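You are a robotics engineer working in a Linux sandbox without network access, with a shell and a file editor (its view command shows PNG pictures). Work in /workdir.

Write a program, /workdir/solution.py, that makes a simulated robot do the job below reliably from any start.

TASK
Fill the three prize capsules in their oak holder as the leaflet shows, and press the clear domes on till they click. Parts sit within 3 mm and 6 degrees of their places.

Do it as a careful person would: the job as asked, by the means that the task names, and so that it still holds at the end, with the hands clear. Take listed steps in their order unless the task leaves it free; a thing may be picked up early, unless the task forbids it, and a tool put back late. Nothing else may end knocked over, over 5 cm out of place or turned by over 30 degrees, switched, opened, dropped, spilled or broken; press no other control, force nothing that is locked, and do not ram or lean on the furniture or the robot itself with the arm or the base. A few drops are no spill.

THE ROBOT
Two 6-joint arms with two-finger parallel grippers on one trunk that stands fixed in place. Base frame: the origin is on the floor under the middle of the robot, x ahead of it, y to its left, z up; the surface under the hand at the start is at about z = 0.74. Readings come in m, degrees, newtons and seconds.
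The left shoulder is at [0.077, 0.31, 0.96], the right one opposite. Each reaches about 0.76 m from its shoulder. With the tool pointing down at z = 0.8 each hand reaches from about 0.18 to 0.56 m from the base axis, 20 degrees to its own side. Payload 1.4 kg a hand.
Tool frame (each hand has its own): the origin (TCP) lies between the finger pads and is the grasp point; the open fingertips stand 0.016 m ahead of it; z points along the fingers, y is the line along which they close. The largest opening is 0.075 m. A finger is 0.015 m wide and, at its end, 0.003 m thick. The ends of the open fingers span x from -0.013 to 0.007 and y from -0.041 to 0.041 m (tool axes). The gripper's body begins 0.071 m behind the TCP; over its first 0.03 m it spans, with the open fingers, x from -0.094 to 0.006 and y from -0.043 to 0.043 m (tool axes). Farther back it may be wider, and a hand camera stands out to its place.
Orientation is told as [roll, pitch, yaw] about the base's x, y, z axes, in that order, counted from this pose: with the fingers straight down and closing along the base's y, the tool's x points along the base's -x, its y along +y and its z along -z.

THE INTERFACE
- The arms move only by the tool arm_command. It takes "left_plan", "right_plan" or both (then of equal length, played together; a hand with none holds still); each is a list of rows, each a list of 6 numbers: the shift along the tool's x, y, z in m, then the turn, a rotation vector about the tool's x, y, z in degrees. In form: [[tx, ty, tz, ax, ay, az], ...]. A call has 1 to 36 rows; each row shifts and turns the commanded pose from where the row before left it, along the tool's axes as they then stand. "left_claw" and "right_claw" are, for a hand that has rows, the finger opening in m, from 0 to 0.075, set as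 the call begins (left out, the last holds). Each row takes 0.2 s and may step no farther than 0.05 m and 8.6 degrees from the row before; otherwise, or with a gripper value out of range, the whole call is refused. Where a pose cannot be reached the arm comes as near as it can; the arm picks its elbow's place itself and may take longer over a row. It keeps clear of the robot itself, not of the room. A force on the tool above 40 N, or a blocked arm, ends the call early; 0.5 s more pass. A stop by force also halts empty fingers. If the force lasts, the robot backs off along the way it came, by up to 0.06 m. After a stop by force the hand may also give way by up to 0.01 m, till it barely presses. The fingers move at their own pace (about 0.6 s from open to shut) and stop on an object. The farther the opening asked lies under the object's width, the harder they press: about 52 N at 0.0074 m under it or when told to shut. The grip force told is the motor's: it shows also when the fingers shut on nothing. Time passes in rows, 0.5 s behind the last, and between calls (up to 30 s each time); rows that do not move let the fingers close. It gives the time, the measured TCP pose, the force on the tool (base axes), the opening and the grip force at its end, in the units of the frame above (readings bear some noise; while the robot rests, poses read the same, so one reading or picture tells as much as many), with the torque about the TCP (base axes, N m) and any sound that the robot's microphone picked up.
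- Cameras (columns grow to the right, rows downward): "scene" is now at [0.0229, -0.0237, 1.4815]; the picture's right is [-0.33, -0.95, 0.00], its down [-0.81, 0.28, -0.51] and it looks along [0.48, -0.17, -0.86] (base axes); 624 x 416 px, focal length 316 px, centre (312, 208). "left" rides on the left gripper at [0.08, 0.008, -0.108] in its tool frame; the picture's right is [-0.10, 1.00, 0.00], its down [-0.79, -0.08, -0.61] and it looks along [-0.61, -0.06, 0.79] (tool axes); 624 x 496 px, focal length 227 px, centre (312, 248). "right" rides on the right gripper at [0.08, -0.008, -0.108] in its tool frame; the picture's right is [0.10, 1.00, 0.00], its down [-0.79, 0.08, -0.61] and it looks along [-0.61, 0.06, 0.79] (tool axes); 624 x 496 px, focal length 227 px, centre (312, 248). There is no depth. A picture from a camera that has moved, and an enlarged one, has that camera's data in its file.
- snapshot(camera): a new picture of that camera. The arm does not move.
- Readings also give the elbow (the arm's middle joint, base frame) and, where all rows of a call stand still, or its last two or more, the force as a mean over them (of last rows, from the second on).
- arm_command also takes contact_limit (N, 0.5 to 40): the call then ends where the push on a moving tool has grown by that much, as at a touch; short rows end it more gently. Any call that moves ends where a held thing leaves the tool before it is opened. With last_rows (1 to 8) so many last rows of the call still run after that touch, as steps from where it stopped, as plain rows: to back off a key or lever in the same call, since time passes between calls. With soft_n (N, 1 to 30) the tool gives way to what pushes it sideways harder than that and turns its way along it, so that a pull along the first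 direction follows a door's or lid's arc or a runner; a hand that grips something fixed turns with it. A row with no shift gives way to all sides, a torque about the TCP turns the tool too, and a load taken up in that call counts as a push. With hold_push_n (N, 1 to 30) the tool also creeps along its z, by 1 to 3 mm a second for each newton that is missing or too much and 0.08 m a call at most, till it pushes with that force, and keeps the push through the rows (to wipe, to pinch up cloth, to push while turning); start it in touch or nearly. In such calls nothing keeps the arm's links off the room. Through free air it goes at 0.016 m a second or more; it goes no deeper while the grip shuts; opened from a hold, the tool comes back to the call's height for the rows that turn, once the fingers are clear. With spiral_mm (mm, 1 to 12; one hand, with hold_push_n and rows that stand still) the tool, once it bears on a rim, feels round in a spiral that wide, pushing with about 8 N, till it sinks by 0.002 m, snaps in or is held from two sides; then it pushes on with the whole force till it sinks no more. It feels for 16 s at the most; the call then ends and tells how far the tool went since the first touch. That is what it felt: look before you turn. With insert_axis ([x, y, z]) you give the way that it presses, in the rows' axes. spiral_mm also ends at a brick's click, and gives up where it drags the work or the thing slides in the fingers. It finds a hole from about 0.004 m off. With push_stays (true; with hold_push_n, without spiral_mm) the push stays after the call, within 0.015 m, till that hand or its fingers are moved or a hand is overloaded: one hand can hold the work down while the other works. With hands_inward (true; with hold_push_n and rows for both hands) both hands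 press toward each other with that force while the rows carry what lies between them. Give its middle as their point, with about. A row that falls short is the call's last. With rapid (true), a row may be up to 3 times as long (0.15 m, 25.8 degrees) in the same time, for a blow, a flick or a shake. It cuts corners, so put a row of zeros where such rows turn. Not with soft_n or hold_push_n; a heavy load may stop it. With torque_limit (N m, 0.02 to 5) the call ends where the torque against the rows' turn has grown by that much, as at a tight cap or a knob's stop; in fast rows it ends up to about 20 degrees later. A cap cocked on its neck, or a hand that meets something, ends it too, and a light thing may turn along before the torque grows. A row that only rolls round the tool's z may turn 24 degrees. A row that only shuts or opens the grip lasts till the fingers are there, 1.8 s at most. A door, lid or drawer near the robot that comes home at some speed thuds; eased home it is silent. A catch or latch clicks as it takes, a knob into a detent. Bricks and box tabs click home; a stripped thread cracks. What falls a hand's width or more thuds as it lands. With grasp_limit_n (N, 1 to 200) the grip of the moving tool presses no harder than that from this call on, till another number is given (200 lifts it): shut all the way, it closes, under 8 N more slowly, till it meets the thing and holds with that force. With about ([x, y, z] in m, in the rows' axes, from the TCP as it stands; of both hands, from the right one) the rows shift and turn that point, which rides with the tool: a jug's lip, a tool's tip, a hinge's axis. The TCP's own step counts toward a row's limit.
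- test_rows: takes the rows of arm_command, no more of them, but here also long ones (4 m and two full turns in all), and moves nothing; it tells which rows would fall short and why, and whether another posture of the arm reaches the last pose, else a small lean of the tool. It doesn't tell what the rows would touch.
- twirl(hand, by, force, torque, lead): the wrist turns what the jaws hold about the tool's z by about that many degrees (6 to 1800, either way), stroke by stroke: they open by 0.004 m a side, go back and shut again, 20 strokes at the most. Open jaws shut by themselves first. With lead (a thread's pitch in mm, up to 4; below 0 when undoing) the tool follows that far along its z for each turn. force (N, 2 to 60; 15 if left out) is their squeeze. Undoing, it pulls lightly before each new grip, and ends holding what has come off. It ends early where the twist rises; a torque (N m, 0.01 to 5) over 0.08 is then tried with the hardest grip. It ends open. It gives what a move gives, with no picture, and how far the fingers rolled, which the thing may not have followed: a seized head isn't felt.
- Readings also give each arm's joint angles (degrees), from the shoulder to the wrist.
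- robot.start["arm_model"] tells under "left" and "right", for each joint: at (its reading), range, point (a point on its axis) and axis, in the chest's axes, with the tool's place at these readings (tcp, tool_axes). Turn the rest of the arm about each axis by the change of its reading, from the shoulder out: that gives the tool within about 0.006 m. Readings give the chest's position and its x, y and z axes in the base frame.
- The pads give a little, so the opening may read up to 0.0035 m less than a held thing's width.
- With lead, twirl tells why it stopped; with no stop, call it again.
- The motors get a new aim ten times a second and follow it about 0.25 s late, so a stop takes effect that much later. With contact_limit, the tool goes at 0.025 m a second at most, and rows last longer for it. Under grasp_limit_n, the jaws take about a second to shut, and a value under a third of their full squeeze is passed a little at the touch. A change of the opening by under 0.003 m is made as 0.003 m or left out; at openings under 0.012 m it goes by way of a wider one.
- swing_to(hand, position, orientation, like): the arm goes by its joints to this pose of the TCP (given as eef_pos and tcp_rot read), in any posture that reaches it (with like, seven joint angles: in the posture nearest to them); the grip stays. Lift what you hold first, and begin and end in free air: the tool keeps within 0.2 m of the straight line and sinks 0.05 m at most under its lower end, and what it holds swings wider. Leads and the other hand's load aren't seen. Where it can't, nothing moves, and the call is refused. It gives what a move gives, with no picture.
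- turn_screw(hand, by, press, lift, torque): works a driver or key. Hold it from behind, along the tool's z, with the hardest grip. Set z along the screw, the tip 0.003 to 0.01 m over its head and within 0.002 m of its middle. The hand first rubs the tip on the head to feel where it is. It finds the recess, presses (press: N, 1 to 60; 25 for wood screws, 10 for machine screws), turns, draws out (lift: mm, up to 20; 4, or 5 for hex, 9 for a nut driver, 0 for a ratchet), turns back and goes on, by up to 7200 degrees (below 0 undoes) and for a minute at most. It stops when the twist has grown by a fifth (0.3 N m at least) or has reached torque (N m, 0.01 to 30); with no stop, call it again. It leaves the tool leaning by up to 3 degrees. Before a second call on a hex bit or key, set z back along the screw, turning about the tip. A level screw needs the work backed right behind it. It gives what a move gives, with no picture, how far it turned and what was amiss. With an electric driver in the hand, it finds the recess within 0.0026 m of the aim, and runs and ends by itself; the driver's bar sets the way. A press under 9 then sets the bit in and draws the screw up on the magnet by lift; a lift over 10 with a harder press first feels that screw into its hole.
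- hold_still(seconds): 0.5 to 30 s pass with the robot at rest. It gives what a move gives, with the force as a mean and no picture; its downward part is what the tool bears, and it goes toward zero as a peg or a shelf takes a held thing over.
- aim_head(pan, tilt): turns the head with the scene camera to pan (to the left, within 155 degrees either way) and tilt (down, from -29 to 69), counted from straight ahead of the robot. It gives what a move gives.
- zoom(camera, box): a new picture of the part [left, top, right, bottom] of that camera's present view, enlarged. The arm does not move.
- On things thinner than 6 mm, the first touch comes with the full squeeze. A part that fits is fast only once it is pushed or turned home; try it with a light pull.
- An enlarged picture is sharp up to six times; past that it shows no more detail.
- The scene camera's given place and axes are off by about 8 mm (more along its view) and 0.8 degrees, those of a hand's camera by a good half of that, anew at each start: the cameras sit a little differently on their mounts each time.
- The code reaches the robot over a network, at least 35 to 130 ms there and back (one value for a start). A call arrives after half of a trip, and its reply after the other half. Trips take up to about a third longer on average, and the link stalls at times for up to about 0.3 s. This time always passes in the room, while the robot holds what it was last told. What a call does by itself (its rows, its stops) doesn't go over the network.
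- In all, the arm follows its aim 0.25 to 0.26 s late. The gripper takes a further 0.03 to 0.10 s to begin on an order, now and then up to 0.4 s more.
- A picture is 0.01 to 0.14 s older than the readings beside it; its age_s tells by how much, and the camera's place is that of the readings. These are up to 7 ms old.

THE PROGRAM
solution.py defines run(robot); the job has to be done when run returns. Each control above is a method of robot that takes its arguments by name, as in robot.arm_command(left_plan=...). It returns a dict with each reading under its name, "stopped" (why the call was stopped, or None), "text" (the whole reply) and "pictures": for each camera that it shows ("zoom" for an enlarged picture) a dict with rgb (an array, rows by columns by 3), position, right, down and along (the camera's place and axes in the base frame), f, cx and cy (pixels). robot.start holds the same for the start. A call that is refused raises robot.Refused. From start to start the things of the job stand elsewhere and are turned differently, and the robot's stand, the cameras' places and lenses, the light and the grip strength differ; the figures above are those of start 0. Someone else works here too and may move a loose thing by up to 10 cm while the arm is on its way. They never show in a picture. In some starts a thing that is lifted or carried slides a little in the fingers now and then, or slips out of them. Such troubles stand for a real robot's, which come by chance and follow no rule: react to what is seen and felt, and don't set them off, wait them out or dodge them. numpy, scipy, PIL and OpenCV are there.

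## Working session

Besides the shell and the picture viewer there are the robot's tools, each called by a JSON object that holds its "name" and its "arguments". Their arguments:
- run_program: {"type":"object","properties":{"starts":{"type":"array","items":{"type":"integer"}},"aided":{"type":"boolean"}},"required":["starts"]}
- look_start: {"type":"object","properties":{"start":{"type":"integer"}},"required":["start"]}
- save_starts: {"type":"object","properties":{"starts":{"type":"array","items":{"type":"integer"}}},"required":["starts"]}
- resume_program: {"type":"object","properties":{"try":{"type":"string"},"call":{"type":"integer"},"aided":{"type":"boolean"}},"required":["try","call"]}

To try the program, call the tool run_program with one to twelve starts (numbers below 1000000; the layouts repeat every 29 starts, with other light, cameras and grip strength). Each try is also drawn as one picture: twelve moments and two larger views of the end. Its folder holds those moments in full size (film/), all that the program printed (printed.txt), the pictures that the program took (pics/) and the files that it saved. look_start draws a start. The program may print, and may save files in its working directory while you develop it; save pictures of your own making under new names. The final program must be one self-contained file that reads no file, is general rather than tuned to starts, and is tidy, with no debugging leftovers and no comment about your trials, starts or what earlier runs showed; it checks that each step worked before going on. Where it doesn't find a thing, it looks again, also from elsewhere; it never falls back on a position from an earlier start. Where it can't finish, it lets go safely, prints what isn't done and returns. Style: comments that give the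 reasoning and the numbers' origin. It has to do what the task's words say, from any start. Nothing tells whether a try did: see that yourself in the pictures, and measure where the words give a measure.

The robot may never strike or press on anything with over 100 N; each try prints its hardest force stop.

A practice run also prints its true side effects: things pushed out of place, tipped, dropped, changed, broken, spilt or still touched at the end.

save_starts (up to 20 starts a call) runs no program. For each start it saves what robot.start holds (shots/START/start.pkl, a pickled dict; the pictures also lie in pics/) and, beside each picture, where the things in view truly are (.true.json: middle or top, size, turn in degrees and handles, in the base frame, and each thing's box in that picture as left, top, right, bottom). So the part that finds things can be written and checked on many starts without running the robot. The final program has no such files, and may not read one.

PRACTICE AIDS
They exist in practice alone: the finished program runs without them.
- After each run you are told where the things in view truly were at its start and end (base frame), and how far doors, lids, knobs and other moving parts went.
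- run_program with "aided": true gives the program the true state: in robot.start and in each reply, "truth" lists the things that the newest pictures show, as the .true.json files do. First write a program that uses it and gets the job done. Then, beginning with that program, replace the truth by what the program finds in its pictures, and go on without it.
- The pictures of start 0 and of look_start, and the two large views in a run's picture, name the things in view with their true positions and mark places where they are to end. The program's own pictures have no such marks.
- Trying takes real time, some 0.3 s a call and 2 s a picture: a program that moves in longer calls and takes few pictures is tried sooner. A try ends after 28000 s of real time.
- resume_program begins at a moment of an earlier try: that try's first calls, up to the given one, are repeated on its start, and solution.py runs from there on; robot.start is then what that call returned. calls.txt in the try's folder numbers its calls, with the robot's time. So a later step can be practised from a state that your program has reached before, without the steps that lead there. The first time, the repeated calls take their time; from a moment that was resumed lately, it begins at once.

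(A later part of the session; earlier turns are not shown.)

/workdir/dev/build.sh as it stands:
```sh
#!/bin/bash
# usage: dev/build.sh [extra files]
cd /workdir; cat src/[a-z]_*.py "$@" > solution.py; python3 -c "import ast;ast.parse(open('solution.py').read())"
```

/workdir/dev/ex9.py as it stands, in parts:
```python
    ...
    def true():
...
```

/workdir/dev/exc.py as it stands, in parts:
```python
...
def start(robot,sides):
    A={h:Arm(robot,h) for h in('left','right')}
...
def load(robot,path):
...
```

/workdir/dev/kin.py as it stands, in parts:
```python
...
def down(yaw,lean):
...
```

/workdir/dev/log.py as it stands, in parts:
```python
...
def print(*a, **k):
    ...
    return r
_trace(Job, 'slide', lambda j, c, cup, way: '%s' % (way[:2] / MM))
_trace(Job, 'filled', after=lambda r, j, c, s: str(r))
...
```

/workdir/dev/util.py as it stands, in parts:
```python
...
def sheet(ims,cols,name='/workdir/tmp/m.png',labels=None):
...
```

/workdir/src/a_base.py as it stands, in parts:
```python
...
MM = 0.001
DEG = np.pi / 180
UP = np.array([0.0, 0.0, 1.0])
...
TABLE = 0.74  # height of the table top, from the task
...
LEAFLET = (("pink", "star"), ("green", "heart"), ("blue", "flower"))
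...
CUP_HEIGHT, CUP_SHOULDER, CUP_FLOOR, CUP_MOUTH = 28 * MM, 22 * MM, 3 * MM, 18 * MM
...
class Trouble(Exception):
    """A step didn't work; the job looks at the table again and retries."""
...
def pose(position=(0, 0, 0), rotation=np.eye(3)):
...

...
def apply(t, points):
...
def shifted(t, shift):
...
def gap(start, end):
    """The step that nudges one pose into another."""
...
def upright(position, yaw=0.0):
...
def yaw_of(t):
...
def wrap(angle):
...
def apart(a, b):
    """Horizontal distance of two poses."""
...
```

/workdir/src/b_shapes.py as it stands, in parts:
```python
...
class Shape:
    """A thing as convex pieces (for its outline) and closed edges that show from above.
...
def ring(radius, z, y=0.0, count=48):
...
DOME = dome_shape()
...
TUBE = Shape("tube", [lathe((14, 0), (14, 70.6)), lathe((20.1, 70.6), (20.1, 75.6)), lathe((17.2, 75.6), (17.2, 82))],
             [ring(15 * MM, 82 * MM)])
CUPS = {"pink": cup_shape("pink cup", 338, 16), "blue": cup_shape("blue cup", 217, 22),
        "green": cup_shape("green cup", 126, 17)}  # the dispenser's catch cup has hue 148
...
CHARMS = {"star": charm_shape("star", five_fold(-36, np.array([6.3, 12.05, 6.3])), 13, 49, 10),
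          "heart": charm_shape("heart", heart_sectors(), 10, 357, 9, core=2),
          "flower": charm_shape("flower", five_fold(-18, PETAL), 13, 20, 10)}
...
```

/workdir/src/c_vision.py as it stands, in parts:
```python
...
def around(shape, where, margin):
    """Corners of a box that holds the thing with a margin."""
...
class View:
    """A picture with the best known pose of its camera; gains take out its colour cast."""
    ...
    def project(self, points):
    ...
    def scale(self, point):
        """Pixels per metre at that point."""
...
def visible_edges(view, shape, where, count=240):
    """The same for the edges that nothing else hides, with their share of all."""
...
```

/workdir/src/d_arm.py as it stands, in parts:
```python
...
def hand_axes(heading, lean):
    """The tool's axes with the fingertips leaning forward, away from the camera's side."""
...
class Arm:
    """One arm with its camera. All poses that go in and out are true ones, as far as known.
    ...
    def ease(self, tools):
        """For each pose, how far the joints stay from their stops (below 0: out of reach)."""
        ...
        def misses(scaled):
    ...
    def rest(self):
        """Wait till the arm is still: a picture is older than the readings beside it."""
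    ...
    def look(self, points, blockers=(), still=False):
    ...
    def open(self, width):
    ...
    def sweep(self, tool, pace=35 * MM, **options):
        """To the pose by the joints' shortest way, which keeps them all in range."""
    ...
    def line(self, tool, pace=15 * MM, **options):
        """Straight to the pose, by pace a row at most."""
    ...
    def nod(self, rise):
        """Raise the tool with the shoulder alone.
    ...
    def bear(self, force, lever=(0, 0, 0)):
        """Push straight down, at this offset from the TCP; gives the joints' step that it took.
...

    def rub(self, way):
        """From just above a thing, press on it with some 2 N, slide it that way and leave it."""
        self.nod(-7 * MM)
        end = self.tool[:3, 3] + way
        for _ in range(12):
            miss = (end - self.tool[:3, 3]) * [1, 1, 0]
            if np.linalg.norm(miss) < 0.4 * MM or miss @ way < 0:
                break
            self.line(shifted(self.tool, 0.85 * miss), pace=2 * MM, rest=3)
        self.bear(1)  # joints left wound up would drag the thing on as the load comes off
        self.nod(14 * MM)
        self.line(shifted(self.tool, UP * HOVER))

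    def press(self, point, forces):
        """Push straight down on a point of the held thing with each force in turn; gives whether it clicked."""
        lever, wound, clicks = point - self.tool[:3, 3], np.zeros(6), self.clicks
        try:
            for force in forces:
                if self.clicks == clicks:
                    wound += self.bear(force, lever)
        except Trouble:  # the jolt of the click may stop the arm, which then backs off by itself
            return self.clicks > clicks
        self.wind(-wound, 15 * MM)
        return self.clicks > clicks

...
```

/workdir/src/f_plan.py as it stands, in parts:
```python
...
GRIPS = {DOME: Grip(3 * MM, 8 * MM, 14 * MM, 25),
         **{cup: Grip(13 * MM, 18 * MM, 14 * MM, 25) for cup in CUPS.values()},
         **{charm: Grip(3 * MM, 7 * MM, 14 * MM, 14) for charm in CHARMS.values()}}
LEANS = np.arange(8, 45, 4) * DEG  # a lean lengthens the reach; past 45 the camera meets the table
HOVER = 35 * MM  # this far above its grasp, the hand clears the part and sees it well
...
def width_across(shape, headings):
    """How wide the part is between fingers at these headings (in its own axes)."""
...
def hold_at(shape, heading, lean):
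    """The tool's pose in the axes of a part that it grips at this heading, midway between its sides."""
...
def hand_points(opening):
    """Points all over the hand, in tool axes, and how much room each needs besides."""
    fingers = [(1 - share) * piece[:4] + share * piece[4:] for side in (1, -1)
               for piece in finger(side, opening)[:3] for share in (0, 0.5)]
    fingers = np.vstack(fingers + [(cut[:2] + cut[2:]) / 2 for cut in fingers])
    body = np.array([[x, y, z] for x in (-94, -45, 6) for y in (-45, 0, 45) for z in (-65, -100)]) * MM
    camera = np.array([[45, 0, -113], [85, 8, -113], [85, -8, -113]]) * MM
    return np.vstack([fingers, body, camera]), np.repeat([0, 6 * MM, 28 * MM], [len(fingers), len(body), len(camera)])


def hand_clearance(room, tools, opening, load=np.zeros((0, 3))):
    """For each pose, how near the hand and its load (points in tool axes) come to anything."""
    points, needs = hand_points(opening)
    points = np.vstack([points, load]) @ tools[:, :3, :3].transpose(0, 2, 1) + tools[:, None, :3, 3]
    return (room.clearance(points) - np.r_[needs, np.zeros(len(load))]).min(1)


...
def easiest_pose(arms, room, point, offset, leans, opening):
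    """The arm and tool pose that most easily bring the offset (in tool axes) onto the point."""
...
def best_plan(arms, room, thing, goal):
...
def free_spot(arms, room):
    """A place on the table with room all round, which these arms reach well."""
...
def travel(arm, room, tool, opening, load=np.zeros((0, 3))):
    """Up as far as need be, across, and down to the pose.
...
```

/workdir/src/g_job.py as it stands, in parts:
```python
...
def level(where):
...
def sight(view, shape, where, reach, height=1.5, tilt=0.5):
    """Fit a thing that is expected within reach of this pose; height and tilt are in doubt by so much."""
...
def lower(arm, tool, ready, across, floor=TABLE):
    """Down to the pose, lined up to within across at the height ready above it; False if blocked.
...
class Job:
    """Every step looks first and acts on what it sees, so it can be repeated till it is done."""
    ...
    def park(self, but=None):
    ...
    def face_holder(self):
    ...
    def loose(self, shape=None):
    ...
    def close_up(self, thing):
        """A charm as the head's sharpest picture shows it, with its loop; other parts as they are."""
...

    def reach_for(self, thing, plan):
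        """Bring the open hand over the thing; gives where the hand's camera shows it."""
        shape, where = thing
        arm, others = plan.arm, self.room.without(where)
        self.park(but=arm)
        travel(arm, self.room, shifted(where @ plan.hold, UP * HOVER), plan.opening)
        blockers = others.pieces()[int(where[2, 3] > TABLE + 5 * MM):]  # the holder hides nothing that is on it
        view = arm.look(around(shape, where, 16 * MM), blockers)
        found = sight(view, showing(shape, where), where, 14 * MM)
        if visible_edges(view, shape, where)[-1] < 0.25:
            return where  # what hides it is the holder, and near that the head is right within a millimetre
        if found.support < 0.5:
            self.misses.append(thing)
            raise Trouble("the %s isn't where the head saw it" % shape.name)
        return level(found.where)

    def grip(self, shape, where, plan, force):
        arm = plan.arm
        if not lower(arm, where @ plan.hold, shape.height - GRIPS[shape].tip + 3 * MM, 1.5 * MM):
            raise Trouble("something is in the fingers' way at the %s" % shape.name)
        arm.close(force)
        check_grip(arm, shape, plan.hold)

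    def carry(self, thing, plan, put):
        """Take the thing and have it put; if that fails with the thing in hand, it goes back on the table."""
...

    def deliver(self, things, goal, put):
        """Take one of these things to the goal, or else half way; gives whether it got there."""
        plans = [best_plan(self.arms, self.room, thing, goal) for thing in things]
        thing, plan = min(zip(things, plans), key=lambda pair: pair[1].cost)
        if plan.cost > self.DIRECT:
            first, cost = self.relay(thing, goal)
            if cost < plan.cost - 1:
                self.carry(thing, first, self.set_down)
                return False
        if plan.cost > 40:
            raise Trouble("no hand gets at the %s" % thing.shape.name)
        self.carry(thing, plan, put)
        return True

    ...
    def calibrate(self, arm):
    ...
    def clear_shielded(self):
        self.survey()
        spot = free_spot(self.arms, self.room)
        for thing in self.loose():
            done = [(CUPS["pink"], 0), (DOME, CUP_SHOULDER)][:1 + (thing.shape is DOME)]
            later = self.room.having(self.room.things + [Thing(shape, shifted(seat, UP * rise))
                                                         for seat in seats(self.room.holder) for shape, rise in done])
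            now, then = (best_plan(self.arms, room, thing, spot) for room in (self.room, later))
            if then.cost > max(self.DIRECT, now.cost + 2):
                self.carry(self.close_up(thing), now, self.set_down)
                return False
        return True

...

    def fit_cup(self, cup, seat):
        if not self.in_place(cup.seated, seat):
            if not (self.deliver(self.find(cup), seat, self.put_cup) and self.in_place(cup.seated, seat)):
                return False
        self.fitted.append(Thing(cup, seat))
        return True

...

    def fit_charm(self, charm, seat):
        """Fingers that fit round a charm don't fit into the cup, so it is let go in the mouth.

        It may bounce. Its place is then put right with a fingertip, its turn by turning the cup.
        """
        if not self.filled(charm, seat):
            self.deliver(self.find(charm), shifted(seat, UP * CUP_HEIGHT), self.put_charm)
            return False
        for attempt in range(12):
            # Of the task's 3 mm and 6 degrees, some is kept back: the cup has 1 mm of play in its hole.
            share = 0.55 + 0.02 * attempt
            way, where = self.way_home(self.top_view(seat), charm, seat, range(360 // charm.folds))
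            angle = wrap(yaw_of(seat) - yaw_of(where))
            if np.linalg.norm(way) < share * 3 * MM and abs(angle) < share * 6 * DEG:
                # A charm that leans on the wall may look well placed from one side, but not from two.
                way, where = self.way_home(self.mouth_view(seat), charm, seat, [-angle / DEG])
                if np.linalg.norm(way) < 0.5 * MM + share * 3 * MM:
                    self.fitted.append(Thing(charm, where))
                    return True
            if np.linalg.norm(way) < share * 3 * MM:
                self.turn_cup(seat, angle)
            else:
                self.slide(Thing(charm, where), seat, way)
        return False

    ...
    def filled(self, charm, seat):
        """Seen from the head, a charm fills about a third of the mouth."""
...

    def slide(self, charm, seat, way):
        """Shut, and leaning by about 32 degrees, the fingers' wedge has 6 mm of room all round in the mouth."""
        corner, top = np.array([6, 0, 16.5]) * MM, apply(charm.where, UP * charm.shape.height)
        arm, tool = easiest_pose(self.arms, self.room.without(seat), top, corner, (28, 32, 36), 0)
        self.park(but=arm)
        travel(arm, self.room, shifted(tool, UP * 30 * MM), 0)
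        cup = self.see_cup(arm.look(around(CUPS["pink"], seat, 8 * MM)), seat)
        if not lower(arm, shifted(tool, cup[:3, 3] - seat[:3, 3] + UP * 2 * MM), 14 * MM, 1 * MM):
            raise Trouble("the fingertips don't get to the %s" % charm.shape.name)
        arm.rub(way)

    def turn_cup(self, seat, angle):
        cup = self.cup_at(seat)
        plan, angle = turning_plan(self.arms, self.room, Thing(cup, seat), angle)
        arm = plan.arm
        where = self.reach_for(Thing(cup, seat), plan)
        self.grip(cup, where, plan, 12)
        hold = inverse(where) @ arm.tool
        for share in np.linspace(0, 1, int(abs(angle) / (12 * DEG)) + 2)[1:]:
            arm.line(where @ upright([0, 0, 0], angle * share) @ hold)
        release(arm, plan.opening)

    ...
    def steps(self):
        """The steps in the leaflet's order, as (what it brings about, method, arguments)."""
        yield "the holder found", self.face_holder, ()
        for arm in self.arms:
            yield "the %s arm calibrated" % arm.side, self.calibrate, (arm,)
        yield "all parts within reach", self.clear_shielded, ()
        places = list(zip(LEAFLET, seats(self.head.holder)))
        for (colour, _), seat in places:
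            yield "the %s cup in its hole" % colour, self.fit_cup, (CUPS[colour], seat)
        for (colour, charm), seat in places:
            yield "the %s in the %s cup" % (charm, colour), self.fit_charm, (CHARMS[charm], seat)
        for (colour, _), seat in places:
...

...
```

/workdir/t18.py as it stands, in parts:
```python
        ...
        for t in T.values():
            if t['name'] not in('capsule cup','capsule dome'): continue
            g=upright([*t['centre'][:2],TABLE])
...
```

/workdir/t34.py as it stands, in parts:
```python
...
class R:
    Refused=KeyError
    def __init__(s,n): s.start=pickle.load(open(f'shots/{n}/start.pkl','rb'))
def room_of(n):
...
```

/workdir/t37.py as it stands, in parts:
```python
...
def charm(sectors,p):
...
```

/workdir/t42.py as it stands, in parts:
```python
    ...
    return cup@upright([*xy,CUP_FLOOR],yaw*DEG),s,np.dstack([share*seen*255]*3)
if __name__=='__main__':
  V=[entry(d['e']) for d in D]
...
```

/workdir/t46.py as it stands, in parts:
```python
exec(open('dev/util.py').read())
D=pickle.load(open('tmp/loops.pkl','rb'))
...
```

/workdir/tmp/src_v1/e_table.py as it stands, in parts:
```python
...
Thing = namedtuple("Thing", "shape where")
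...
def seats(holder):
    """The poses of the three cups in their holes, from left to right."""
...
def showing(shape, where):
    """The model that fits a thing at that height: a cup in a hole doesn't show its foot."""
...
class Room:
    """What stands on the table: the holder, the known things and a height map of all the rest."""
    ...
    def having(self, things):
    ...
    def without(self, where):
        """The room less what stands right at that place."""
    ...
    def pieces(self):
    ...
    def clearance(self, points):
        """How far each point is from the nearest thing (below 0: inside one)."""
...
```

```bash
cd /workdir && head -c 700 shots/4/pics/000_scene.true.json; cat > t47.py <<'E'
exec(open('dev/util.py').read())
class R:
    Refused=KeyError
    def __init__(s,n): s.start=pickle.load(open(f'shots/{n}/start.pkl','rb'))
def truth_room(n):
    T={}
    for c in('scene','left','right'):
        j=json.load(open(f'shots/{n}/pics/000_{c}.true.json')); j=j if isinstance(j,list) else j.get('things',j)
        for t in j: T[(t['name'],tuple(t['centre']))]=t
    T=list(T.values()); things=[]
    tube=[t for t in T if 'tube' in t['name']]; bead=[t for t in T if 'bead rest' in t['name']]
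    hx,hy=(tube[0]['centre'][0]-.045,tube[0]['centre'][1]-.375) if tube else (bead[0]['centre'][0]+.035,bead[0]['centre'][1]-.475)
    cups=iter(CUPS.values())
    for t in T:
        w=upright([*t['centre'][:2],TABLE],(t['yaw']+90)*DEG)
        if 'capsule cup' in t['name']: things.append(Thing(next(cups),w))
        elif 'dome' in t['name']: things.append(Thing(DOME,w))
        elif 'tube' in t['name']: things.append(Thing(TUBE,w))
        elif 'butterfly' in t['name']: things.append(Thing(Shape('butterfly',CHARMS['flower'].pieces),w))
        elif 'charm' in t['name']: things.append(Thing(CHARMS[t['name'].split()[1]],w))
    room=Room.__new__(Room); room.holder=upright([hx,hy,TABLE]); room.things=things; room.distances=[]
    return room
if __name__=='__main__':
  for n in (map(int,sys.argv[1:]) if sys.argv[1:] else range(29)):
    room=truth_room(n); rob=R(n); arms=[Arm(rob,s) for s in('left','right')]; S=seats(room.holder); out=[]
    seated=[Thing(CUPS['pink'],s) for s in S]
    for t in room.things:
        if t.shape in CUPS.values(): rm=room; goals=[S[[c for c,_ in LEAFLET].index(t.shape.name.split()[0])]]
        elif t.shape in CHARMS.values(): rm=room.having([x for x in room.things if x.shape not in CUPS.values()]+seated); goals=[shifted(S[[c for _,c in LEAFLET].index(t.shape.name)],UP*CUP_HEIGHT)]
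        elif t.shape is DOME: rm=room.having([x for x in room.things if x.shape is not TUBE and (x.shape is DOME or x.shape not in GRIPS)]+seated); goals=[shifted(S[1],UP*CUP_SHOULDER)]
        else: continue
        p=best_plan(arms,rm,t,goals[0]); q=best_plan(arms,room,t,free_spot(arms,room)) if p.cost>4 else p
        out.append('%s %.1f'%(t.shape.name[:2],p.cost)+('' if p.cost<=4 else '<%.1f at %d,%d lean %d op %d>'%(q.cost,*((t.where[:2,3]-room.holder[:2,3])/MM),np.degrees(np.arccos(-q.hold[2,2]))+.5,q.opening/MM)))
    print(n,len(out),' '.join(out),flush=True)
E
time python3 t47.py
```

```text
{"time_s": 0.0, "things": [{"name": "capsule cup", "centre": [0.604, 0.35, 0.754], "size": [0.044, 0.044, 0.028], "yaw": -121.0, "tilt": 0, "foot_top_z": [0.74, 0.768], "box": [199, 168, 214, 183]}, {"name": "puffy star charm", "centre": [0.51, 0.069, 0.746], "size": [0.023, 0.022, 0.012], "yaw": 163.0, "tilt": 0, "foot_top_z": [0.74, 0.752]}, {"name": "capsule cup", "centre": [0.399, 0.083, 0.754], "size": [0.044, 0.044, 0.028], "yaw": -143.0, "tilt": 0, "foot_top_z": [0.74, 0.768], "box": [279, 229, 295, 246]}, {"name": "puffy heart charm", "centre": [0.518, 0.133, 0.746], "size": [0.023, 0.023, 0.012], "yaw": -27.0, "tilt": 0, "foot_top_z": [0.74, 0.752], "box": [269, 198, 277, 205]}, {"n0 9 pi 1.8 st 1.4 bl 2.0 he 2.6 gr 0.9 fl 1.7 do 0.2 do 1.1 do 0.4
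1 9 pi 1.7 st 2.2 bl 0.8 he 1.7 gr 0.8 fl 0.6 do 0.2 do 0.3 do 0.3
2 9 pi 0.7 st 0.7 bl 0.7 he 1.4 gr 1.9 fl 0.3 do 0.4 do 0.4 do 0.3
3 9 pi 1.0 st 2.5 bl 0.7 he 1.8 gr 0.7 fl 2.0 do 0.2 do 0.3 do 0.3
4 9 pi 0.8 st 38.1<38.4 at 49,48 lean 8 op 35> bl 0.8 he 0.8 gr 0.7 fl 0.3 do 0.2 do 0.2 do 0.2
5 8 pi 0.7 bl 0.9 he 0.3 gr 0.9 fl 2.7 do 0.3 do 0.8 do 0.8
6 9 pi 0.7 st 0.7 bl 0.7 he 0.2 gr 0.7 fl 2.4 do 0.3 do 0.3 do 0.3
7 9 pi 0.8 st 2.7 bl 2.3 he 3.2 gr 0.7 fl 0.5 do 0.3 do 0.2 do 0.2
8 9 pi 0.7 st 1.0 bl 0.9 he 76.5<4.6 at 126,24 lean 40 op 35> gr 0.9 fl 1.9 do 0.2 do 0.4 do 0.2
9 9 pi 0.7 st 1.2 bl 0.7 he 55.2<53.3 at -46,-35 lean 8 op 36> gr 0.8 fl 4.6<4.1 at 170,-56 lean 36 op 36> do 0.2 do 1.6 do 0.2Traceback (most recent call last):
  File "/workdir/t47.py", line 25, in <module>
    room=truth_room(n); rob=R(n); arms=[Arm(rob,s) for s in('left','right')]; S=seats(room.holder); out=[]
  File "/workdir/t47.py", line 12, in truth_room
    hx,hy=(tube[0]['centre'][0]-.045,tube[0]['centre'][1]-.375) if tube else (bead[0]['centre'][0]+.035,bead[0]['centre'][1]-.475)
                                                                              ~~~~^^^
IndexError: list index out of range

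real	0m22.168s
user	0m21.457s
sys	0m0.290s
```

```bash
cd /workdir && python3 - <<'E'
import json
for n in range(29):
    T={}
    for c in('scene','left','right'):
        for t in json.load(open(f'shots/{n}/pics/000_{c}.true.json'))['things']: T[(t['name'],tuple(t['centre']))]=t
    print(n,[(k[0],k[1][:2]) for k in T if not any(w in k[0] for w in('capsule','star','heart','flower','gumball'))][:3],sum(any(w in k[0] for w in('capsule','star','heart','flower')) for k in T))
E
```

```text
0 [('bead rest', (0.475, 0.445)), ('dispenser tube', (0.555, 0.345)), ('dispenser lid', (0.555, 0.42))] 9
1 [('dispenser tube', (0.505, 0.445)), ('bead rest', (0.425, 0.545)), ('dispenser lid', (0.505, 0.52))] 9
2 [('dispenser tube', (0.505, 0.445)), ('puffy butterfly charm', (0.551, 0.04)), ('bead rest', (0.425, 0.545))] 9
3 [('dispenser tube', (0.505, 0.445)), ('bead rest', (0.425, 0.545)), ('puffy butterfly charm', (0.551, 0.04))] 9
4 [('bead rest', (0.425, 0.495)), ('catch cup', (0.505, 0.545)), ('dispenser lid', (0.505, 0.47))] 9
5 [('dispenser tube', (0.555, 0.445)), ('puffy butterfly charm', (0.601, 0.04)), ('bead rest', (0.475, 0.545))] 8
6 [('puffy butterfly charm', (0.551, 0.04)), ('dispenser tube', (0.505, 0.445))] 9
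7 [('bead rest', (0.425, 0.445)), ('dispenser tube', (0.505, 0.345)), ('dispenser lid', (0.505, 0.42))] 9
8 [('bead rest', (0.475, 0.445)), ('dispenser lid', (0.555, 0.42)), ('puffy butterfly charm', (0.601, -0.06))] 9
9 [('dispenser tube', (0.505, 0.395)), ('puffy butterfly charm', (0.551, -0.01)), ('bead rest', (0.425, 0.495))] 9
10 [('puffy butterfly charm', (0.601, 0.09))] 9
11 [('dispenser tube', (0.505, 0.295)), ('bead rest', (0.425, 0.395)), ('dispenser lid', (0.505, 0.37))] 9
12 [('dispenser tube', (0.505, 0.445)), ('bead rest', (0.425, 0.545)), ('puffy butterfly charm', (0.551, 0.04))] 9
13 [('dispenser tube', (0.505, 0.345)), ('bead rest', (0.425, 0.445)), ('dispenser lid', (0.505, 0.42))] 9
14 [('dispenser tube', (0.505, 0.295)), ('bead rest', (0.425, 0.395)), ('dispenser lid', (0.505, 0.37))] 9
15 [('bead rest', (0.475, 0.495)), ('catch cup', (0.555, 0.545))] 9
16 [('dispenser tube', (0.505, 0.395)), ('puffy butterfly charm', (0.551, -0.01)), ('bead rest', (0.425, 0.495))] 9
17 [('bead rest', (0.475, 0.495)), ('dispenser tube', (0.555, 0.395)), ('dispenser lid', (0.555, 0.47))] 9
18 [('dispenser tube', (0.505, 0.395)), ('puffy butterfly charm', (0.551, -0.01)), ('bead rest', (0.425, 0.495))] 9
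19 [('puffy butterfly charm', (0.551, -0.01)), ('dispenser tube', (0.505, 0.395))] 9
20 [('dispenser tube', (0.505, 0.495)), ('puffy butterfly charm', (0.551, 0.09)), ('bead rest', (0.425, 0.595))] 9
21 [('puffy butterfly charm', (0.551, -0.01)), ('dispenser tube', (0.505, 0.395)), ('bead rest', (0.425, 0.495))] 9
22 [('dispenser tube', (0.505, 0.395)), ('puffy butterfly charm', (0.551, -0.01)), ('bead rest', (0.425, 0.495))] 9
23 [('dispenser tube', (0.555, 0.445)), ('puffy butterfly charm', (0.601, 0.04)), ('bead rest', (0.475, 0.545))] 9
24 [('bead rest', (0.425, 0.595)), ('dispenser tube', (0.505, 0.495)), ('puffy butterfly charm', (0.551, 0.09))] 9
25 [('dispenser tube', (0.505, 0.295)), ('puffy butterfly charm', (0.551, -0.11)), ('bead rest', (0.425, 0.395))] 9
26 [('dispenser tube', (0.555, 0.395)), ('puffy butterfly charm', (0.601, -0.01)), ('bead rest', (0.475, 0.495))] 9
27 [('bead rest', (0.425, 0.395)), ('catch cup', (0.505, 0.445)), ('dispenser lid', (0.505, 0.37))] 9
28 [('bead rest', (0.425, 0.545)), ('dispenser tube', (0.505, 0.445)), ('dispenser lid', (0.505, 0.52))] 9
```

```bash
cd /workdir && python3 - <<'E'
s=open('t47.py').read()
a=s.index("    tube=[t"); b=s.index("    cups=iter")
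s=s[:a]+"    hx,hy=[np.subtract(t['centre'][:2],o) for k,o in(('tube',(.045,.375)),('bead rest',(-.035,.475)),('butterfly',(.091,-.03))) for t in T if k in t['name']][0]\n"+s[b:]
open('t47.py','w').write(s)
E
python3 t47.py $(seq 10 28)
```

```text
10 9 pi 0.7 st 0.7 bl 6.2<5.8 at 141,-121 lean 44 op 57> he 5.6<3.3 at 159,68 lean 36 op 36> gr 0.7 fl 0.3 do 0.4 do 0.7 do 2.4
11 9 pi 0.7 st 1.0 bl 0.8 he 0.2 gr 0.9 fl 3.9 do 0.7 do 0.2 do 0.2
12 9 pi 0.9 st 1.5 bl 0.9 he 0.7 gr 1.5 fl 0.7 do 0.3 do 0.3 do 0.2
13 9 pi 0.7 st 1.1 bl 0.7 he 1.8 gr 2.1 fl 2.6 do 0.2 do 0.2 do 0.4
14 9 pi 0.7 st 2.2 bl 0.7 he 0.5 gr 0.7 fl 6.3<5.7 at 51,-74 lean 8 op 36> do 0.4 do 0.2 do 0.2
15 9 pi 0.7 st 1.6 bl 0.8 he 4.4<4.3 at 120,137 lean 28 op 35> gr 0.7 fl 3.3 do 0.4 do 0.3 do 1.0
16 9 pi 0.9 st 0.4 bl 0.7 he 2.2 gr 0.7 fl 1.7 do 0.2 do 1.4 do 0.3
17 9 pi 0.7 st 1.6 bl 1.1 he 3.8 gr 0.7 fl 10.6<4.1 at 52,61 lean 16 op 36> do 0.3 do 0.9 do 0.4
18 9 pi 0.7 st 2.9 bl 0.7 he 1.7 gr 1.1 fl 4.3<4.4 at 144,29 lean 28 op 36> do 0.2 do 0.3 do 0.2
19 9 pi 0.7 st 0.4 bl 0.7 he 40.7<40.2 at 52,80 lean 8 op 35> gr 0.8 fl 3.5 do 0.1 do 0.2 do 0.2
20 9 pi 1.4 st 0.5 bl 0.8 he 0.5 gr 0.7 fl 1.2 do 0.7 do 0.7 do 0.5
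21 9 pi 0.8 st 1.9 bl 0.8 he 5.7<4.3 at 142,-11 lean 36 op 35> gr 0.7 fl 3.4 do 0.2 do 0.2 do 0.2
22 9 pi 2.9 st 2.6 bl 0.8 he 1.0 gr 0.7 fl 0.8 do 0.2 do 0.2 do 0.3
23 9 pi 0.7 st 6.1<3.5 at 145,-277 lean 32 op 35> bl 0.8 he 2.1 gr 0.7 fl 1.2 do 89.9<90.2 at 158,-76 lean 44 op 57> do 0.6 do 0.8
24 9 pi 0.7 st 1.2 bl 0.7 he 1.0 gr 0.9 fl 1.5 do 0.8 do 0.2 do 0.8
25 9 pi 0.8 st 2.1 bl 2.0 he 0.2 gr 1.3 fl 0.4 do 0.2 do 0.4 do 0.2
26 9 pi 0.7 st 7.0<4.6 at 142,54 lean 36 op 35> bl 0.8 he 1.4 gr 0.8 fl 4.2<3.1 at 41,139 lean 20 op 36> do 0.4 do 0.5 do 0.5
27 9 pi 1.0 st 2.6 bl 1.2 he 4.1<3.4 at 133,90 lean 32 op 35> gr 1.6 fl 1.1 do 0.2 do 0.2 do 0.2
28 9 pi 0.9 st 3.4 bl 0.7 he 3.0 gr 0.8 fl 1.8 do 0.3 do 0.2 do 0.3
```

```bash
cd /workdir && cat > t48.py <<'E'
__name__='x'
exec(open('t47.py').read())
def table(n,pick,heads,leans,spare=14):
    room=truth_room(n); rob=R(n); arms=[Arm(rob,s) for s in('left','right')]
    t=min(room.things,key=lambda t:np.linalg.norm(t.where[:2,3]-room.holder[:2,3]-np.array(pick)*MM)); print(n,t.shape.name,t.where[:3,3],yaw_of(t.where)/DEG,'holder',room.holder[:2,3])
    print('  near',[(o.shape.name,((o.where[:2,3]-t.where[:2,3])/MM).round()) for o in room.things if 0<apart(o.where,t.where)<.13])
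    if heads is None:
        ways=np.arange(0,360,2)*DEG; w=width_across(t.shape,ways); heads=np.sort(wrap(yaw_of(t.where)+ways[(w<=np.roll(w,1))&(w<np.roll(w,-1))])/DEG)
    print('  heads',np.round(heads), width_across(t.shape,heads*DEG-yaw_of(t.where))/MM)
    tools=np.array([t.where@hold_at(t.shape,h*DEG-yaw_of(t.where),l*DEG) for l in leans for h in heads])
    c=hand_clearance(room.without(t.where),tools,width_across(t.shape,heads*DEG-yaw_of(t.where)).max()+spare*MM).reshape(len(leans),-1)/MM
    E=[a.ease(tools).reshape(c.shape)/DEG for a in arms]
    for i,l in enumerate(leans): print('  %3d'%l,' '.join('%3d'%x for x in c[i]),' | ',' '.join('%3d'%x if x>0 else '  .' for x in E[0][i]),' | ',' '.join('%3d'%x if x>0 else '  .' for x in E[1][i]))
print(np.array(R(0).start['arm_model']['left']['range']))
table(23,(158,-76),np.arange(-40,61,10),range(28,53,4))
table(4,(49,48),None,range(-8,25,8),8)
table(9,(-46,-35),None,range(-8,33,8),8)
table(19,(52,80),None,range(-8,25,8),8)
table(10,(141,-121),np.arange(-40,61,10),range(28,49,4))
E
python3 t48.py
```

```text
[[-148.  173.]
 [ -88.  118.]
 [   0.    0.]
 [   2.  175.]
 [ -88.   88.]
 [   2.  178.]
 [-118.  118.]]
23 dome [ 0.67 -0.01  0.74] -140.99999999999997 holder [0.51 0.07]
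  near [('heart', array([-58., 106.])), ('butterfly', array([-67.,  46.]))]
  heads [-40 -30 -20 -10   0  10  20  30  40  50  60] [43.92 43.98 43.99 43.92 43.98 43.99 43.92 43.98 43.99 43.92 43.98]
   28  33  32  32  32  32  32  32  32  26  24  25  |    .   .   .   .   .   .   .   .   .   .   .  |    .   .   .   .   .   .   .   .   .   .   .
   32  23  22  22  22  22  22  22  24  16  15  15  |    .   .   .   .   .   .   .   .   .   .   .  |    .   .   .   .   .   .   .   .   .   .   .
   36  13  13  13  13  13  13  13  15   6   5   5  |    .   .   .   .   .   .   .   .   .   .   .  |    .   .   .   .   .   .   .   .   .   .   .
   40   3   3   3   3   3   3   3   7  -3  -4  -4  |    .   .   .   .   .   .   .   .   .   .   .  |    .   .   .   .   .   .   .   .   .   .   .
   44  -6  -6  -6  -6  -6  -6  -6   0 -13 -14 -14  |    .   .   .   .   .   .   .   .   .   .   .  |    .   .   .   .   .   .  11  12   1   .   .
   48 -16 -17 -17 -17 -17 -17 -17  -6 -22 -25 -25  |   20  24  23  16   .   .   .   .   .   .   .  |    .   .   .   .  10  23  28  28  24  14   .
   52 -27 -27 -27 -27 -27 -27 -27  -8 -24 -35 -29  |   31  34  34  29  19   .   .   .   .   .   .  |    .   .   .   .  25  34  38  38  35  27   9
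4 star [0.51 0.07 0.74] -107.00000000000003 holder [0.46 0.02]
  near [('blue cup', array([-111.,   14.])), ('heart', array([ 8., 64.])), ('green cup', array([-32., 124.]))]
  heads [-161. -125.  -89.  -53.  -17.   19.   55.   91.  127.  163.] [21.8 21.8 21.8 21.8 21.8 21.8 21.8 21.8 21.8 21.8]
   -8  -5  -5  -5  -4   0   0  -4  -5  -5  -5  |    .  27   .   .   .   .  18   6   .   .  |    .   .   .   .   .   .   .   .   .   .
    0  -3  -3  -5  -3   0   0  -4  -5  -3  -3  |    .  25  17   .   .   .  23   4   .   .  |    .   .   .   .   .   .   .   .   .   .
    8   0  -2  -5  -3   0   0  -3  -5  -2   0  |    .  22  29  30  30  30  26   1   .   .  |    .   .   .   .   .   .   .   .   .   .
   16   1  -3  -5  -4   0  -1  -4  -5  -2   1  |    .  19  37  47  49  42  28   .   .   .  |    .   .   .   .   .   .   .   .   .   .
   24   1  -3  -5  -4  -1  -2  -4  -5  -3   2  |    .  15  44  62  65  54  29   .   .   .  |    .   .   .   .   .  21  23   .   .   .
9 heart [ 0.41 -0.01  0.74] -111.00000000000003 holder [0.46 0.02]
  near [('dome', array([ -17., -104.]))]
  heads [-151.  -71.  -21.   29.  109.  159.] [21.16 21.16 22.85 21.16 21.16 22.85]
   -8  -7  -5  -5  -5  -7  -4  |   16   .   .  23   .   .  |    .  16  25   8   .   .
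    0  -7  -5  -3  -3  -7  -3  |   13  25  23  30   .   .  |    .  13  34  29   .   .
    8  -5  -6  -1  -4  -6  -3  |   10  40  40  36   .   .  |    .  10  42  45   .   .
   16  -5  -6  -2  -5  -6  -4  |    7  54  55  41   .   .  |    .   6  49  60   .   .
   24  -4  -6  -2  -5  -5  -4  |    3  67  67  44   .   .  |    .   2  55  60   .   .
   32  -5  -6  -2  -6  -5  -5  |    .  58  57  42   .   .  |    .   .  55  49   .   .
19 heart [0.51 0.1  0.74] -163.0 holder [0.46 0.02]
  near [('pink cup', array([36., 64.])), ('flower', array([ 74., -32.])), ('butterfly', array([  38., -111.]))]
  heads [-123.  -73.  -23.   57.  107.  157.] [21.16 22.85 21.16 21.16 22.85 21.16]
   -8  -5  -3   0  -5  -5  -5  |   26   .   .  24   .   .  |    .   .   .   .   .   .
    0  -3  -3   0  -5  -3  -3  |   23  19   .  28   .   .  |    .   .   .   .   .   .
    8  -3  -3   0  -4  -2   0  |   20  33  35  31   .   .  |    .   .   .   .   .   .
   16  -4  -4   0  -4  -2   1  |   17  44  52  33   .   .  |    .   .   .   .   .   .
   24  -4  -4  -1  -4  -2   2  |   13  54  68  34   .   .  |    .   .   .   .   .   .
10 blue cup [ 0.65 -0.    0.74] 69.0 holder [0.51 0.12]
  near [('dome', array([ -73., -103.])), ('butterfly', array([-50.,  91.]))]
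  heads [-40 -30 -20 -10   0  10  20  30  40  50  60] [43.92 43.98 43.99 43.92 43.98 43.99 43.92 43.98 43.99 43.92 43.98]
   28  42  42  42  42  42  37  34  34  34  34  34  |    .   .   .   .   .   .   .   .   .   .   .  |    .   .   .   .   .   .   .   .   .   .   .
   32  32  32  32  32  32  28  24  24  25  24  24  |    .   .   .   .   .   .   .   .   .   .   .  |    .   .   .   .   .   .   .   .   .   .   .
   36  23  23  23  23  23  19  15  15  15  15  15  |    .   .   .   .   .   .   .   .   .   .   .  |    .   .   .   .   .   .   .   .   .   .   .
   40  13  13  13  13  13   9   5   5   5   5   5  |    .   5   2   .   .   .   .   .   .   .   .  |    .   .   .   .   .   .   6   8   .   .   .
   44   3   3   3   3   3   1  -4  -4  -4  -4  -4  |   23  26  26  20   4   .   .   .   .   .   .  |    .   .   .   .   7  22  27  27  24  15   .
   48  -7  -7  -7  -7  -7  -6 -15 -15 -14 -14 -14  |   35  37  37  33  24   .   .   .   .   .   .  |    .   .   .   .  25  34  37  38  35  29  15
```

```bash
cd /workdir && cat > dev/ex10.py <<'E'

def _run(robot):
    job = Job(robot); job.face_holder()
    for arm in job.arms: job.calibrate(arm)
    job.park(); L, R = job.arms; out = []
    for heading, lean, hr in ((0, 40, 80), (-50, 40, 70)):
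        L.sweep(pose([.46, .17, .86], hand_axes(heading * DEG, lean * DEG)), claw=.057)
        R.sweep(pose([.36, -.10, .84], hand_axes(hr * DEG, 55 * DEG)), claw=.075); R.rest(); L.rest()
        pts = apply(L.tool, np.array([[x, y, z] for x in (-100, 120) for y in (-50, 50) for z in (20, -150)]) * MM)
        for v in (R.look(pts), job.head.look(pts)): out.append((v.picture, v.camera, L.tool))
    pickle.dump(out, open('cam.pkl', 'wb')); job.park()
E
dev/build.sh dev/log.py dev/ex10.py
```

```text
(no output)
```

{"name": "run_program", "arguments": {"starts": [20]}}

```text
start 20: the program ran to its end; ended at 134 s after 66 calls; force stops 0; side effects: none; picture: runs/028_start20/film.png
truly, at the start (base frame, m): capsule cup middle [0.471, 0.274, 0.754], turned 102.0 degrees; puffy star charm middle [0.56, 0.185, 0.746], turned -26.0 degrees; capsule cup middle [0.391, 0.23, 0.754], turned -76.0 degrees; puffy heart charm middle [0.512, 0.331, 0.746], turned -80.0 degrees; capsule cup middle [0.371, 0.064, 0.754], turned -58.0 degrees; puffy flower charm middle [0.62, 0.348, 0.746], turned -141.0 degrees; capsule dome middle [0.546, -0.019, 0.754], turned -56.0 degrees; capsule dome middle [0.55, -0.14, 0.754], turned 110.0 degrees; capsule dome middle [0.627, 0.199, 0.754], turned -61.0 degrees; dispenser tube middle [0.505, 0.495, 0.781], turned -90.0 degrees; gumball bead middle [0.425, 0.545, 0.764], turned -90.0 degrees; puffy butterfly charm middle [0.551, 0.09, 0.746], turned -78.0 degrees; gumball bead middle [0.425, 0.595, 0.764], turned -90.0 degrees; bead rest middle [0.425, 0.595, 0.747], turned -90.0 degrees; dispenser lid middle [0.505, 0.57, 0.746], turned -90.0 degrees
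truly, at the end (base frame, m): capsule cup middle [0.471, 0.274, 0.754], turned 102.0 degrees; puffy star charm middle [0.56, 0.185, 0.746], turned -26.0 degrees; capsule cup middle [0.391, 0.23, 0.754], turned -76.0 degrees; puffy heart charm middle [0.512, 0.331, 0.746], turned -80.0 degrees; capsule cup middle [0.371, 0.064, 0.754], turned -58.0 degrees; puffy flower charm middle [0.62, 0.348, 0.746], turned -141.0 degrees; capsule dome middle [0.546, -0.019, 0.754], turned -56.0 degrees; capsule dome middle [0.55, -0.14, 0.754], turned 110.0 degrees; capsule dome middle [0.627, 0.199, 0.754], turned -61.0 degrees; gumball bead middle [0.425, 0.545, 0.764], turned -90.0 degrees; gumball bead middle [0.425, 0.595, 0.764], turned -90.0 degrees; bead rest middle [0.425, 0.595, 0.747], turned -90.0 degrees; gumball bead middle [0.425, 0.645, 0.764], turned -90.0 degrees; dispenser tube middle [0.505, 0.495, 0.781], turned -90.0 degrees; dispenser lid middle [0.505, 0.57, 0.746], turned -90.0 degrees; catch cup middle [0.505, 0.645, 0.749], turned -90.0 degrees
END calls 66 t 134.0 cpu 23
```

```bash
cd /workdir && cat > t49.py <<'E'
exec(open('dev/util.py').read())
ims=[]
for pic,cam,tool in pickle.load(open('runs/028_start20/cam.pkl','rb')):
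    v=View(pic,cam); im=np.clip(255*(v.rgb/255)**.55,0,255).astype(np.uint8).copy()
    P,N=hand_points(.057); P=apply(tool,P)
    for p,n in zip(P,N):
        u=v.project(p); cv2.circle(im,(int(u[0]),int(u[1])),max(int(n*v.scale(p)),1),(0,255,255),1,cv2.LINE_AA)
    ims.append(im)
sheet(ims,2)
E
python3 t49.py
```

```text
(no output)
```

View /workdir/tmp/m.png

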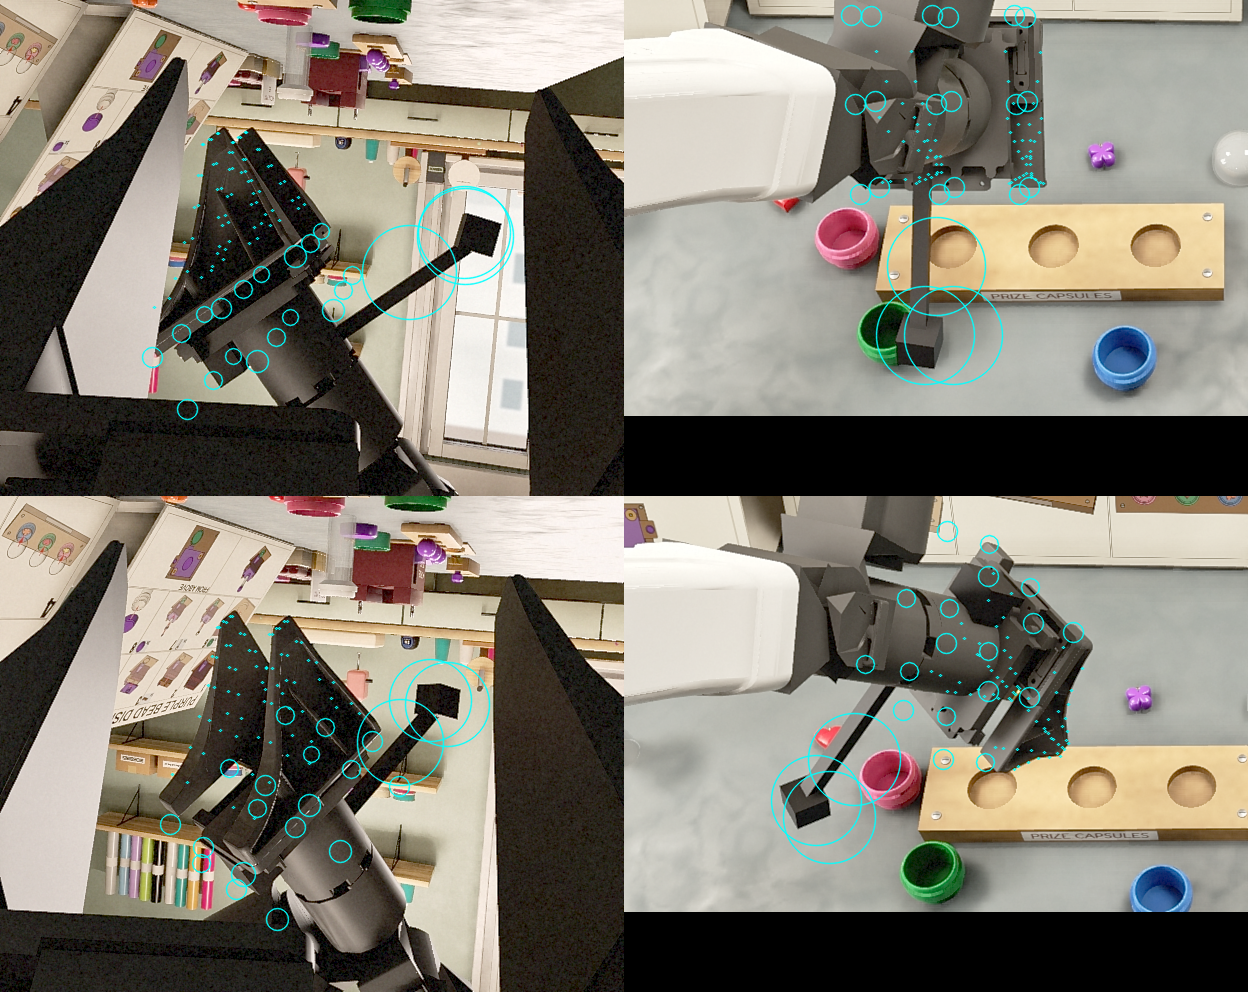

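```bash
cd /workdir && python3 - <<'E'
p='src/f_plan.py'; s=open(p).read()
a=s.index("    camera = np.array([[45"); b=s.index("def hand_clearance")
s=s[:a]+'''    stalk, camera = np.array([[[30, 0, -119], [60, 0, -119]], [[89, 9, -119], [89, -9, -119]]]) * MM
    parts = (fingers, body, stalk, camera)
    return np.vstack(parts), np.repeat([0, 6 * MM, 10 * MM, 18 * MM], [len(part) for part in parts])


'''+s[b:]
s=s.replace("LEANS = np.arange(8, 45, 4) * DEG  # a lean lengthens the reach; past 45 the camera meets the table","LEANS = np.arange(8, 49, 4) * DEG  # a lean lengthens the reach; past 50 degrees the camera nears the table")
open(p,'w').write(s)

p='src/d_arm.py'; s=open(p).read()
a=s.index("    def rub(self"); b=s.index("    def press(self")
s=s[:a]+'''    def rub(self, way):
        """From just above a thing, press on it with some 2 N, slide it that way and leave it."""
        self.nod(-5 * MM)
        for _ in range(3):
            if self.reply[self.side + "_mean force"][2] < 1.3:
                self.bear(2)
        end = self.tool[:3, 3] + way * (1 + 1.2 * MM / np.linalg.norm(way))  # backlash swallows about so much
        for _ in range(12):
            miss = (end - self.tool[:3, 3]) * [1, 1, 0]
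            if np.linalg.norm(miss) < 0.4 * MM or miss @ way < 0:
                break
            self.line(shifted(self.tool, 0.85 * miss), pace=2 * MM, rest=3)
        self.bear(1.3)  # joints left wound up would drag the thing on as the load comes off
        self.nod(14 * MM)
        self.line(shifted(self.tool, UP * HOVER))

'''+s[b:]
open(p,'w').write(s)

p='src/g_job.py'; s=open(p).read()
a=s.index("    def reach_for(self"); b=s.index("    def grip(self")
s=s[:a]+'''    def hover(self, arm, tool, opening, thing):
        """Bring the empty hand over this pose; gives where its camera shows the thing from there."""
        shape, where = thing
        self.park(but=arm)
        travel(arm, self.room, shifted(tool, UP * HOVER), opening)
        on_holder = where[2, 3] > TABLE + 5 * MM  # then the holder, the room's first piece, hides nothing
        view = arm.look(around(shape, where, 16 * MM), self.room.without(where).pieces()[int(on_holder):])
        if visible_edges(view, shape, where)[-1] < 0.25:
            return where  # what hides it is the holder, and near that the head is right within a millimetre
        found = sight(view, showing(shape, where), where, 14 * MM)
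        if found.support < 0.5:
            self.misses.append(thing)
            raise Trouble("the %s isn't where the head saw it" % shape.name)
        return level(found.where)

    def reach_for(self, thing, plan):
        return self.hover(plan.arm, thing.where @ plan.hold, plan.opening, thing)

'''+s[b:]
s=s.replace('''            if cost < plan.cost - 1:
                self.carry(thing, first, self.set_down)
                return False
        if plan.cost > 40:''','''            if cost < plan.cost - 1 or self.is_wedged(thing, first):
                self.move_aside(thing, first)
                return False
        if plan.cost > 40:''')
s=s.replace('''    def deliver(self''','''    def is_wedged(self, thing, plan):
        """Whether it is a charm so near something that no finger fits well between."""
        near = self.room.without(thing.where).clearance(apply(thing.where, UP * 6 * MM))
        return thing.shape in CHARMS.values() and plan.cost > 2 * self.DIRECT and near < 30 * MM

    def move_aside(self, thing, plan):
        """Carry the thing to the plan's free spot; a wedged charm is drawn 25 mm clear instead."""
        if self.is_wedged(thing, plan):
            ways = ring(25 * MM, 0, count=24)
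            paths = apply(thing.where, UP * 6 * MM) + ways * np.linspace(0.2, 1, 5)[:, None, None]
            self.slide(thing, ways[self.room.without(thing.where).clearance(paths).sum(0).argmax()], thing)
        else:
            self.carry(thing, plan, self.set_down)

    def slide(self, charm, way, mark):
        """Slide the charm with the shut fingers' tip; mark is a thing that shows on the way down.

        Leaning by about 32 degrees, the fingers' wedge has 6 mm of room all round in a cup's mouth.
        """
        corner, top = np.array([6, 0, 16.5]) * MM, apply(charm.where, UP * (charm.shape.height + 2 * MM))
        arm, tool = easiest_pose(self.arms, self.room.without(mark.where), top, corner, (28, 32, 36), 0)
        seen = self.hover(arm, tool, 0, mark)
        if not lower(arm, shifted(tool, gap(mark.where, seen)[:3]), 14 * MM, 1 * MM):
            raise Trouble("the fingertips don't get to the %s" % charm.shape.name)
        arm.rub(way)

    def deliver(self''')
a=s.index("    def slide(self, charm, seat, way)"); b=s.index("    def turn_cup")
s=s[:a]+s[b:]
s=s.replace("self.slide(Thing(charm, where), seat, way)","self.slide(Thing(charm, where), way, Thing(cup, seat))")
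s=s.replace('''            if then.cost > max(self.DIRECT, now.cost + 2):
                self.carry(self.close_up(thing), now, self.set_down)''','''            if then.cost > max(self.DIRECT, now.cost + 2) or self.is_wedged(thing, now):
                self.move_aside(thing, now)''')
s=s.replace("        for thing in self.loose():\n            done =","        for thing in map(self.close_up, self.loose()):\n            done =")
s=s.replace('''    def fit_cup(self, cup, seat):
        if not''','''    def fit_cup(self, cup, seat):
        self.fitted = [thing for thing in self.fitted if thing.shape is not cup]
        if not''')
s=s.replace("def fit_charm(self, charm, seat):","def fit_charm(self, charm, cup, seat):").replace('''        if not self.filled(charm, seat):
            self.deliver''','''        if not self.fit_cup(cup, seat):
            return False
        if not self.filled(charm, seat):
            self.deliver''').replace("(CHARMS[charm], seat)","(CHARMS[charm], CUPS[colour], seat)")
open(p,'w').write(s)
p='dev/log.py'; s=open(p).read()
s=s.replace("lambda j, c, cup, way: '%s' % (way[:2] / MM))","lambda j, c, way, mark: '%s %s' % (way[:2] / MM, mark.shape.name))")
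open(p,'w').write(s)
E
dev/build.sh dev/log.py; python3 t47.py 4 8 9 10 14 17 19 23 26
```

```text
4 9 pi 0.8 st 38.1<38.4 at 49,48 lean 8 op 35> bl 0.8 he 0.8 gr 0.7 fl 0.3 do 0.2 do 0.2 do 0.2
8 9 pi 0.7 st 1.0 bl 0.9 he 4.3<3.9 at 126,24 lean 40 op 35> gr 0.9 fl 1.9 do 0.2 do 0.4 do 0.2
9 9 pi 0.7 st 1.2 bl 0.7 he 55.2<53.3 at -46,-35 lean 8 op 36> gr 0.7 fl 4.3<4.0 at 170,-56 lean 36 op 36> do 0.2 do 1.4 do 0.2
10 9 pi 0.7 st 0.7 bl 5.4<5.0 at 141,-121 lean 44 op 57> he 3.9 gr 0.7 fl 0.3 do 0.4 do 0.7 do 2.3
14 9 pi 0.7 st 2.2 bl 0.7 he 0.5 gr 0.7 fl 6.3<5.7 at 51,-74 lean 8 op 36> do 0.4 do 0.2 do 0.2
17 9 pi 0.7 st 1.5 bl 1.1 he 3.8 gr 0.7 fl 10.6<4.1 at 52,61 lean 16 op 36> do 0.3 do 0.9 do 0.4
19 9 pi 0.7 st 0.4 bl 0.7 he 40.7<40.2 at 52,80 lean 8 op 35> gr 0.8 fl 3.5 do 0.1 do 0.2 do 0.2
23 9 pi 0.7 st 6.0<3.5 at 145,-277 lean 32 op 35> bl 0.8 he 2.0 gr 0.7 fl 1.2 do 12.4<12.7 at 158,-76 lean 44 op 57> do 0.6 do 0.8
26 9 pi 0.7 st 5.3<4.5 at 142,54 lean 36 op 35> bl 0.8 he 1.4 gr 0.8 fl 4.2<3.1 at 41,139 lean 20 op 36> do 0.4 do 0.5 do 0.5
```

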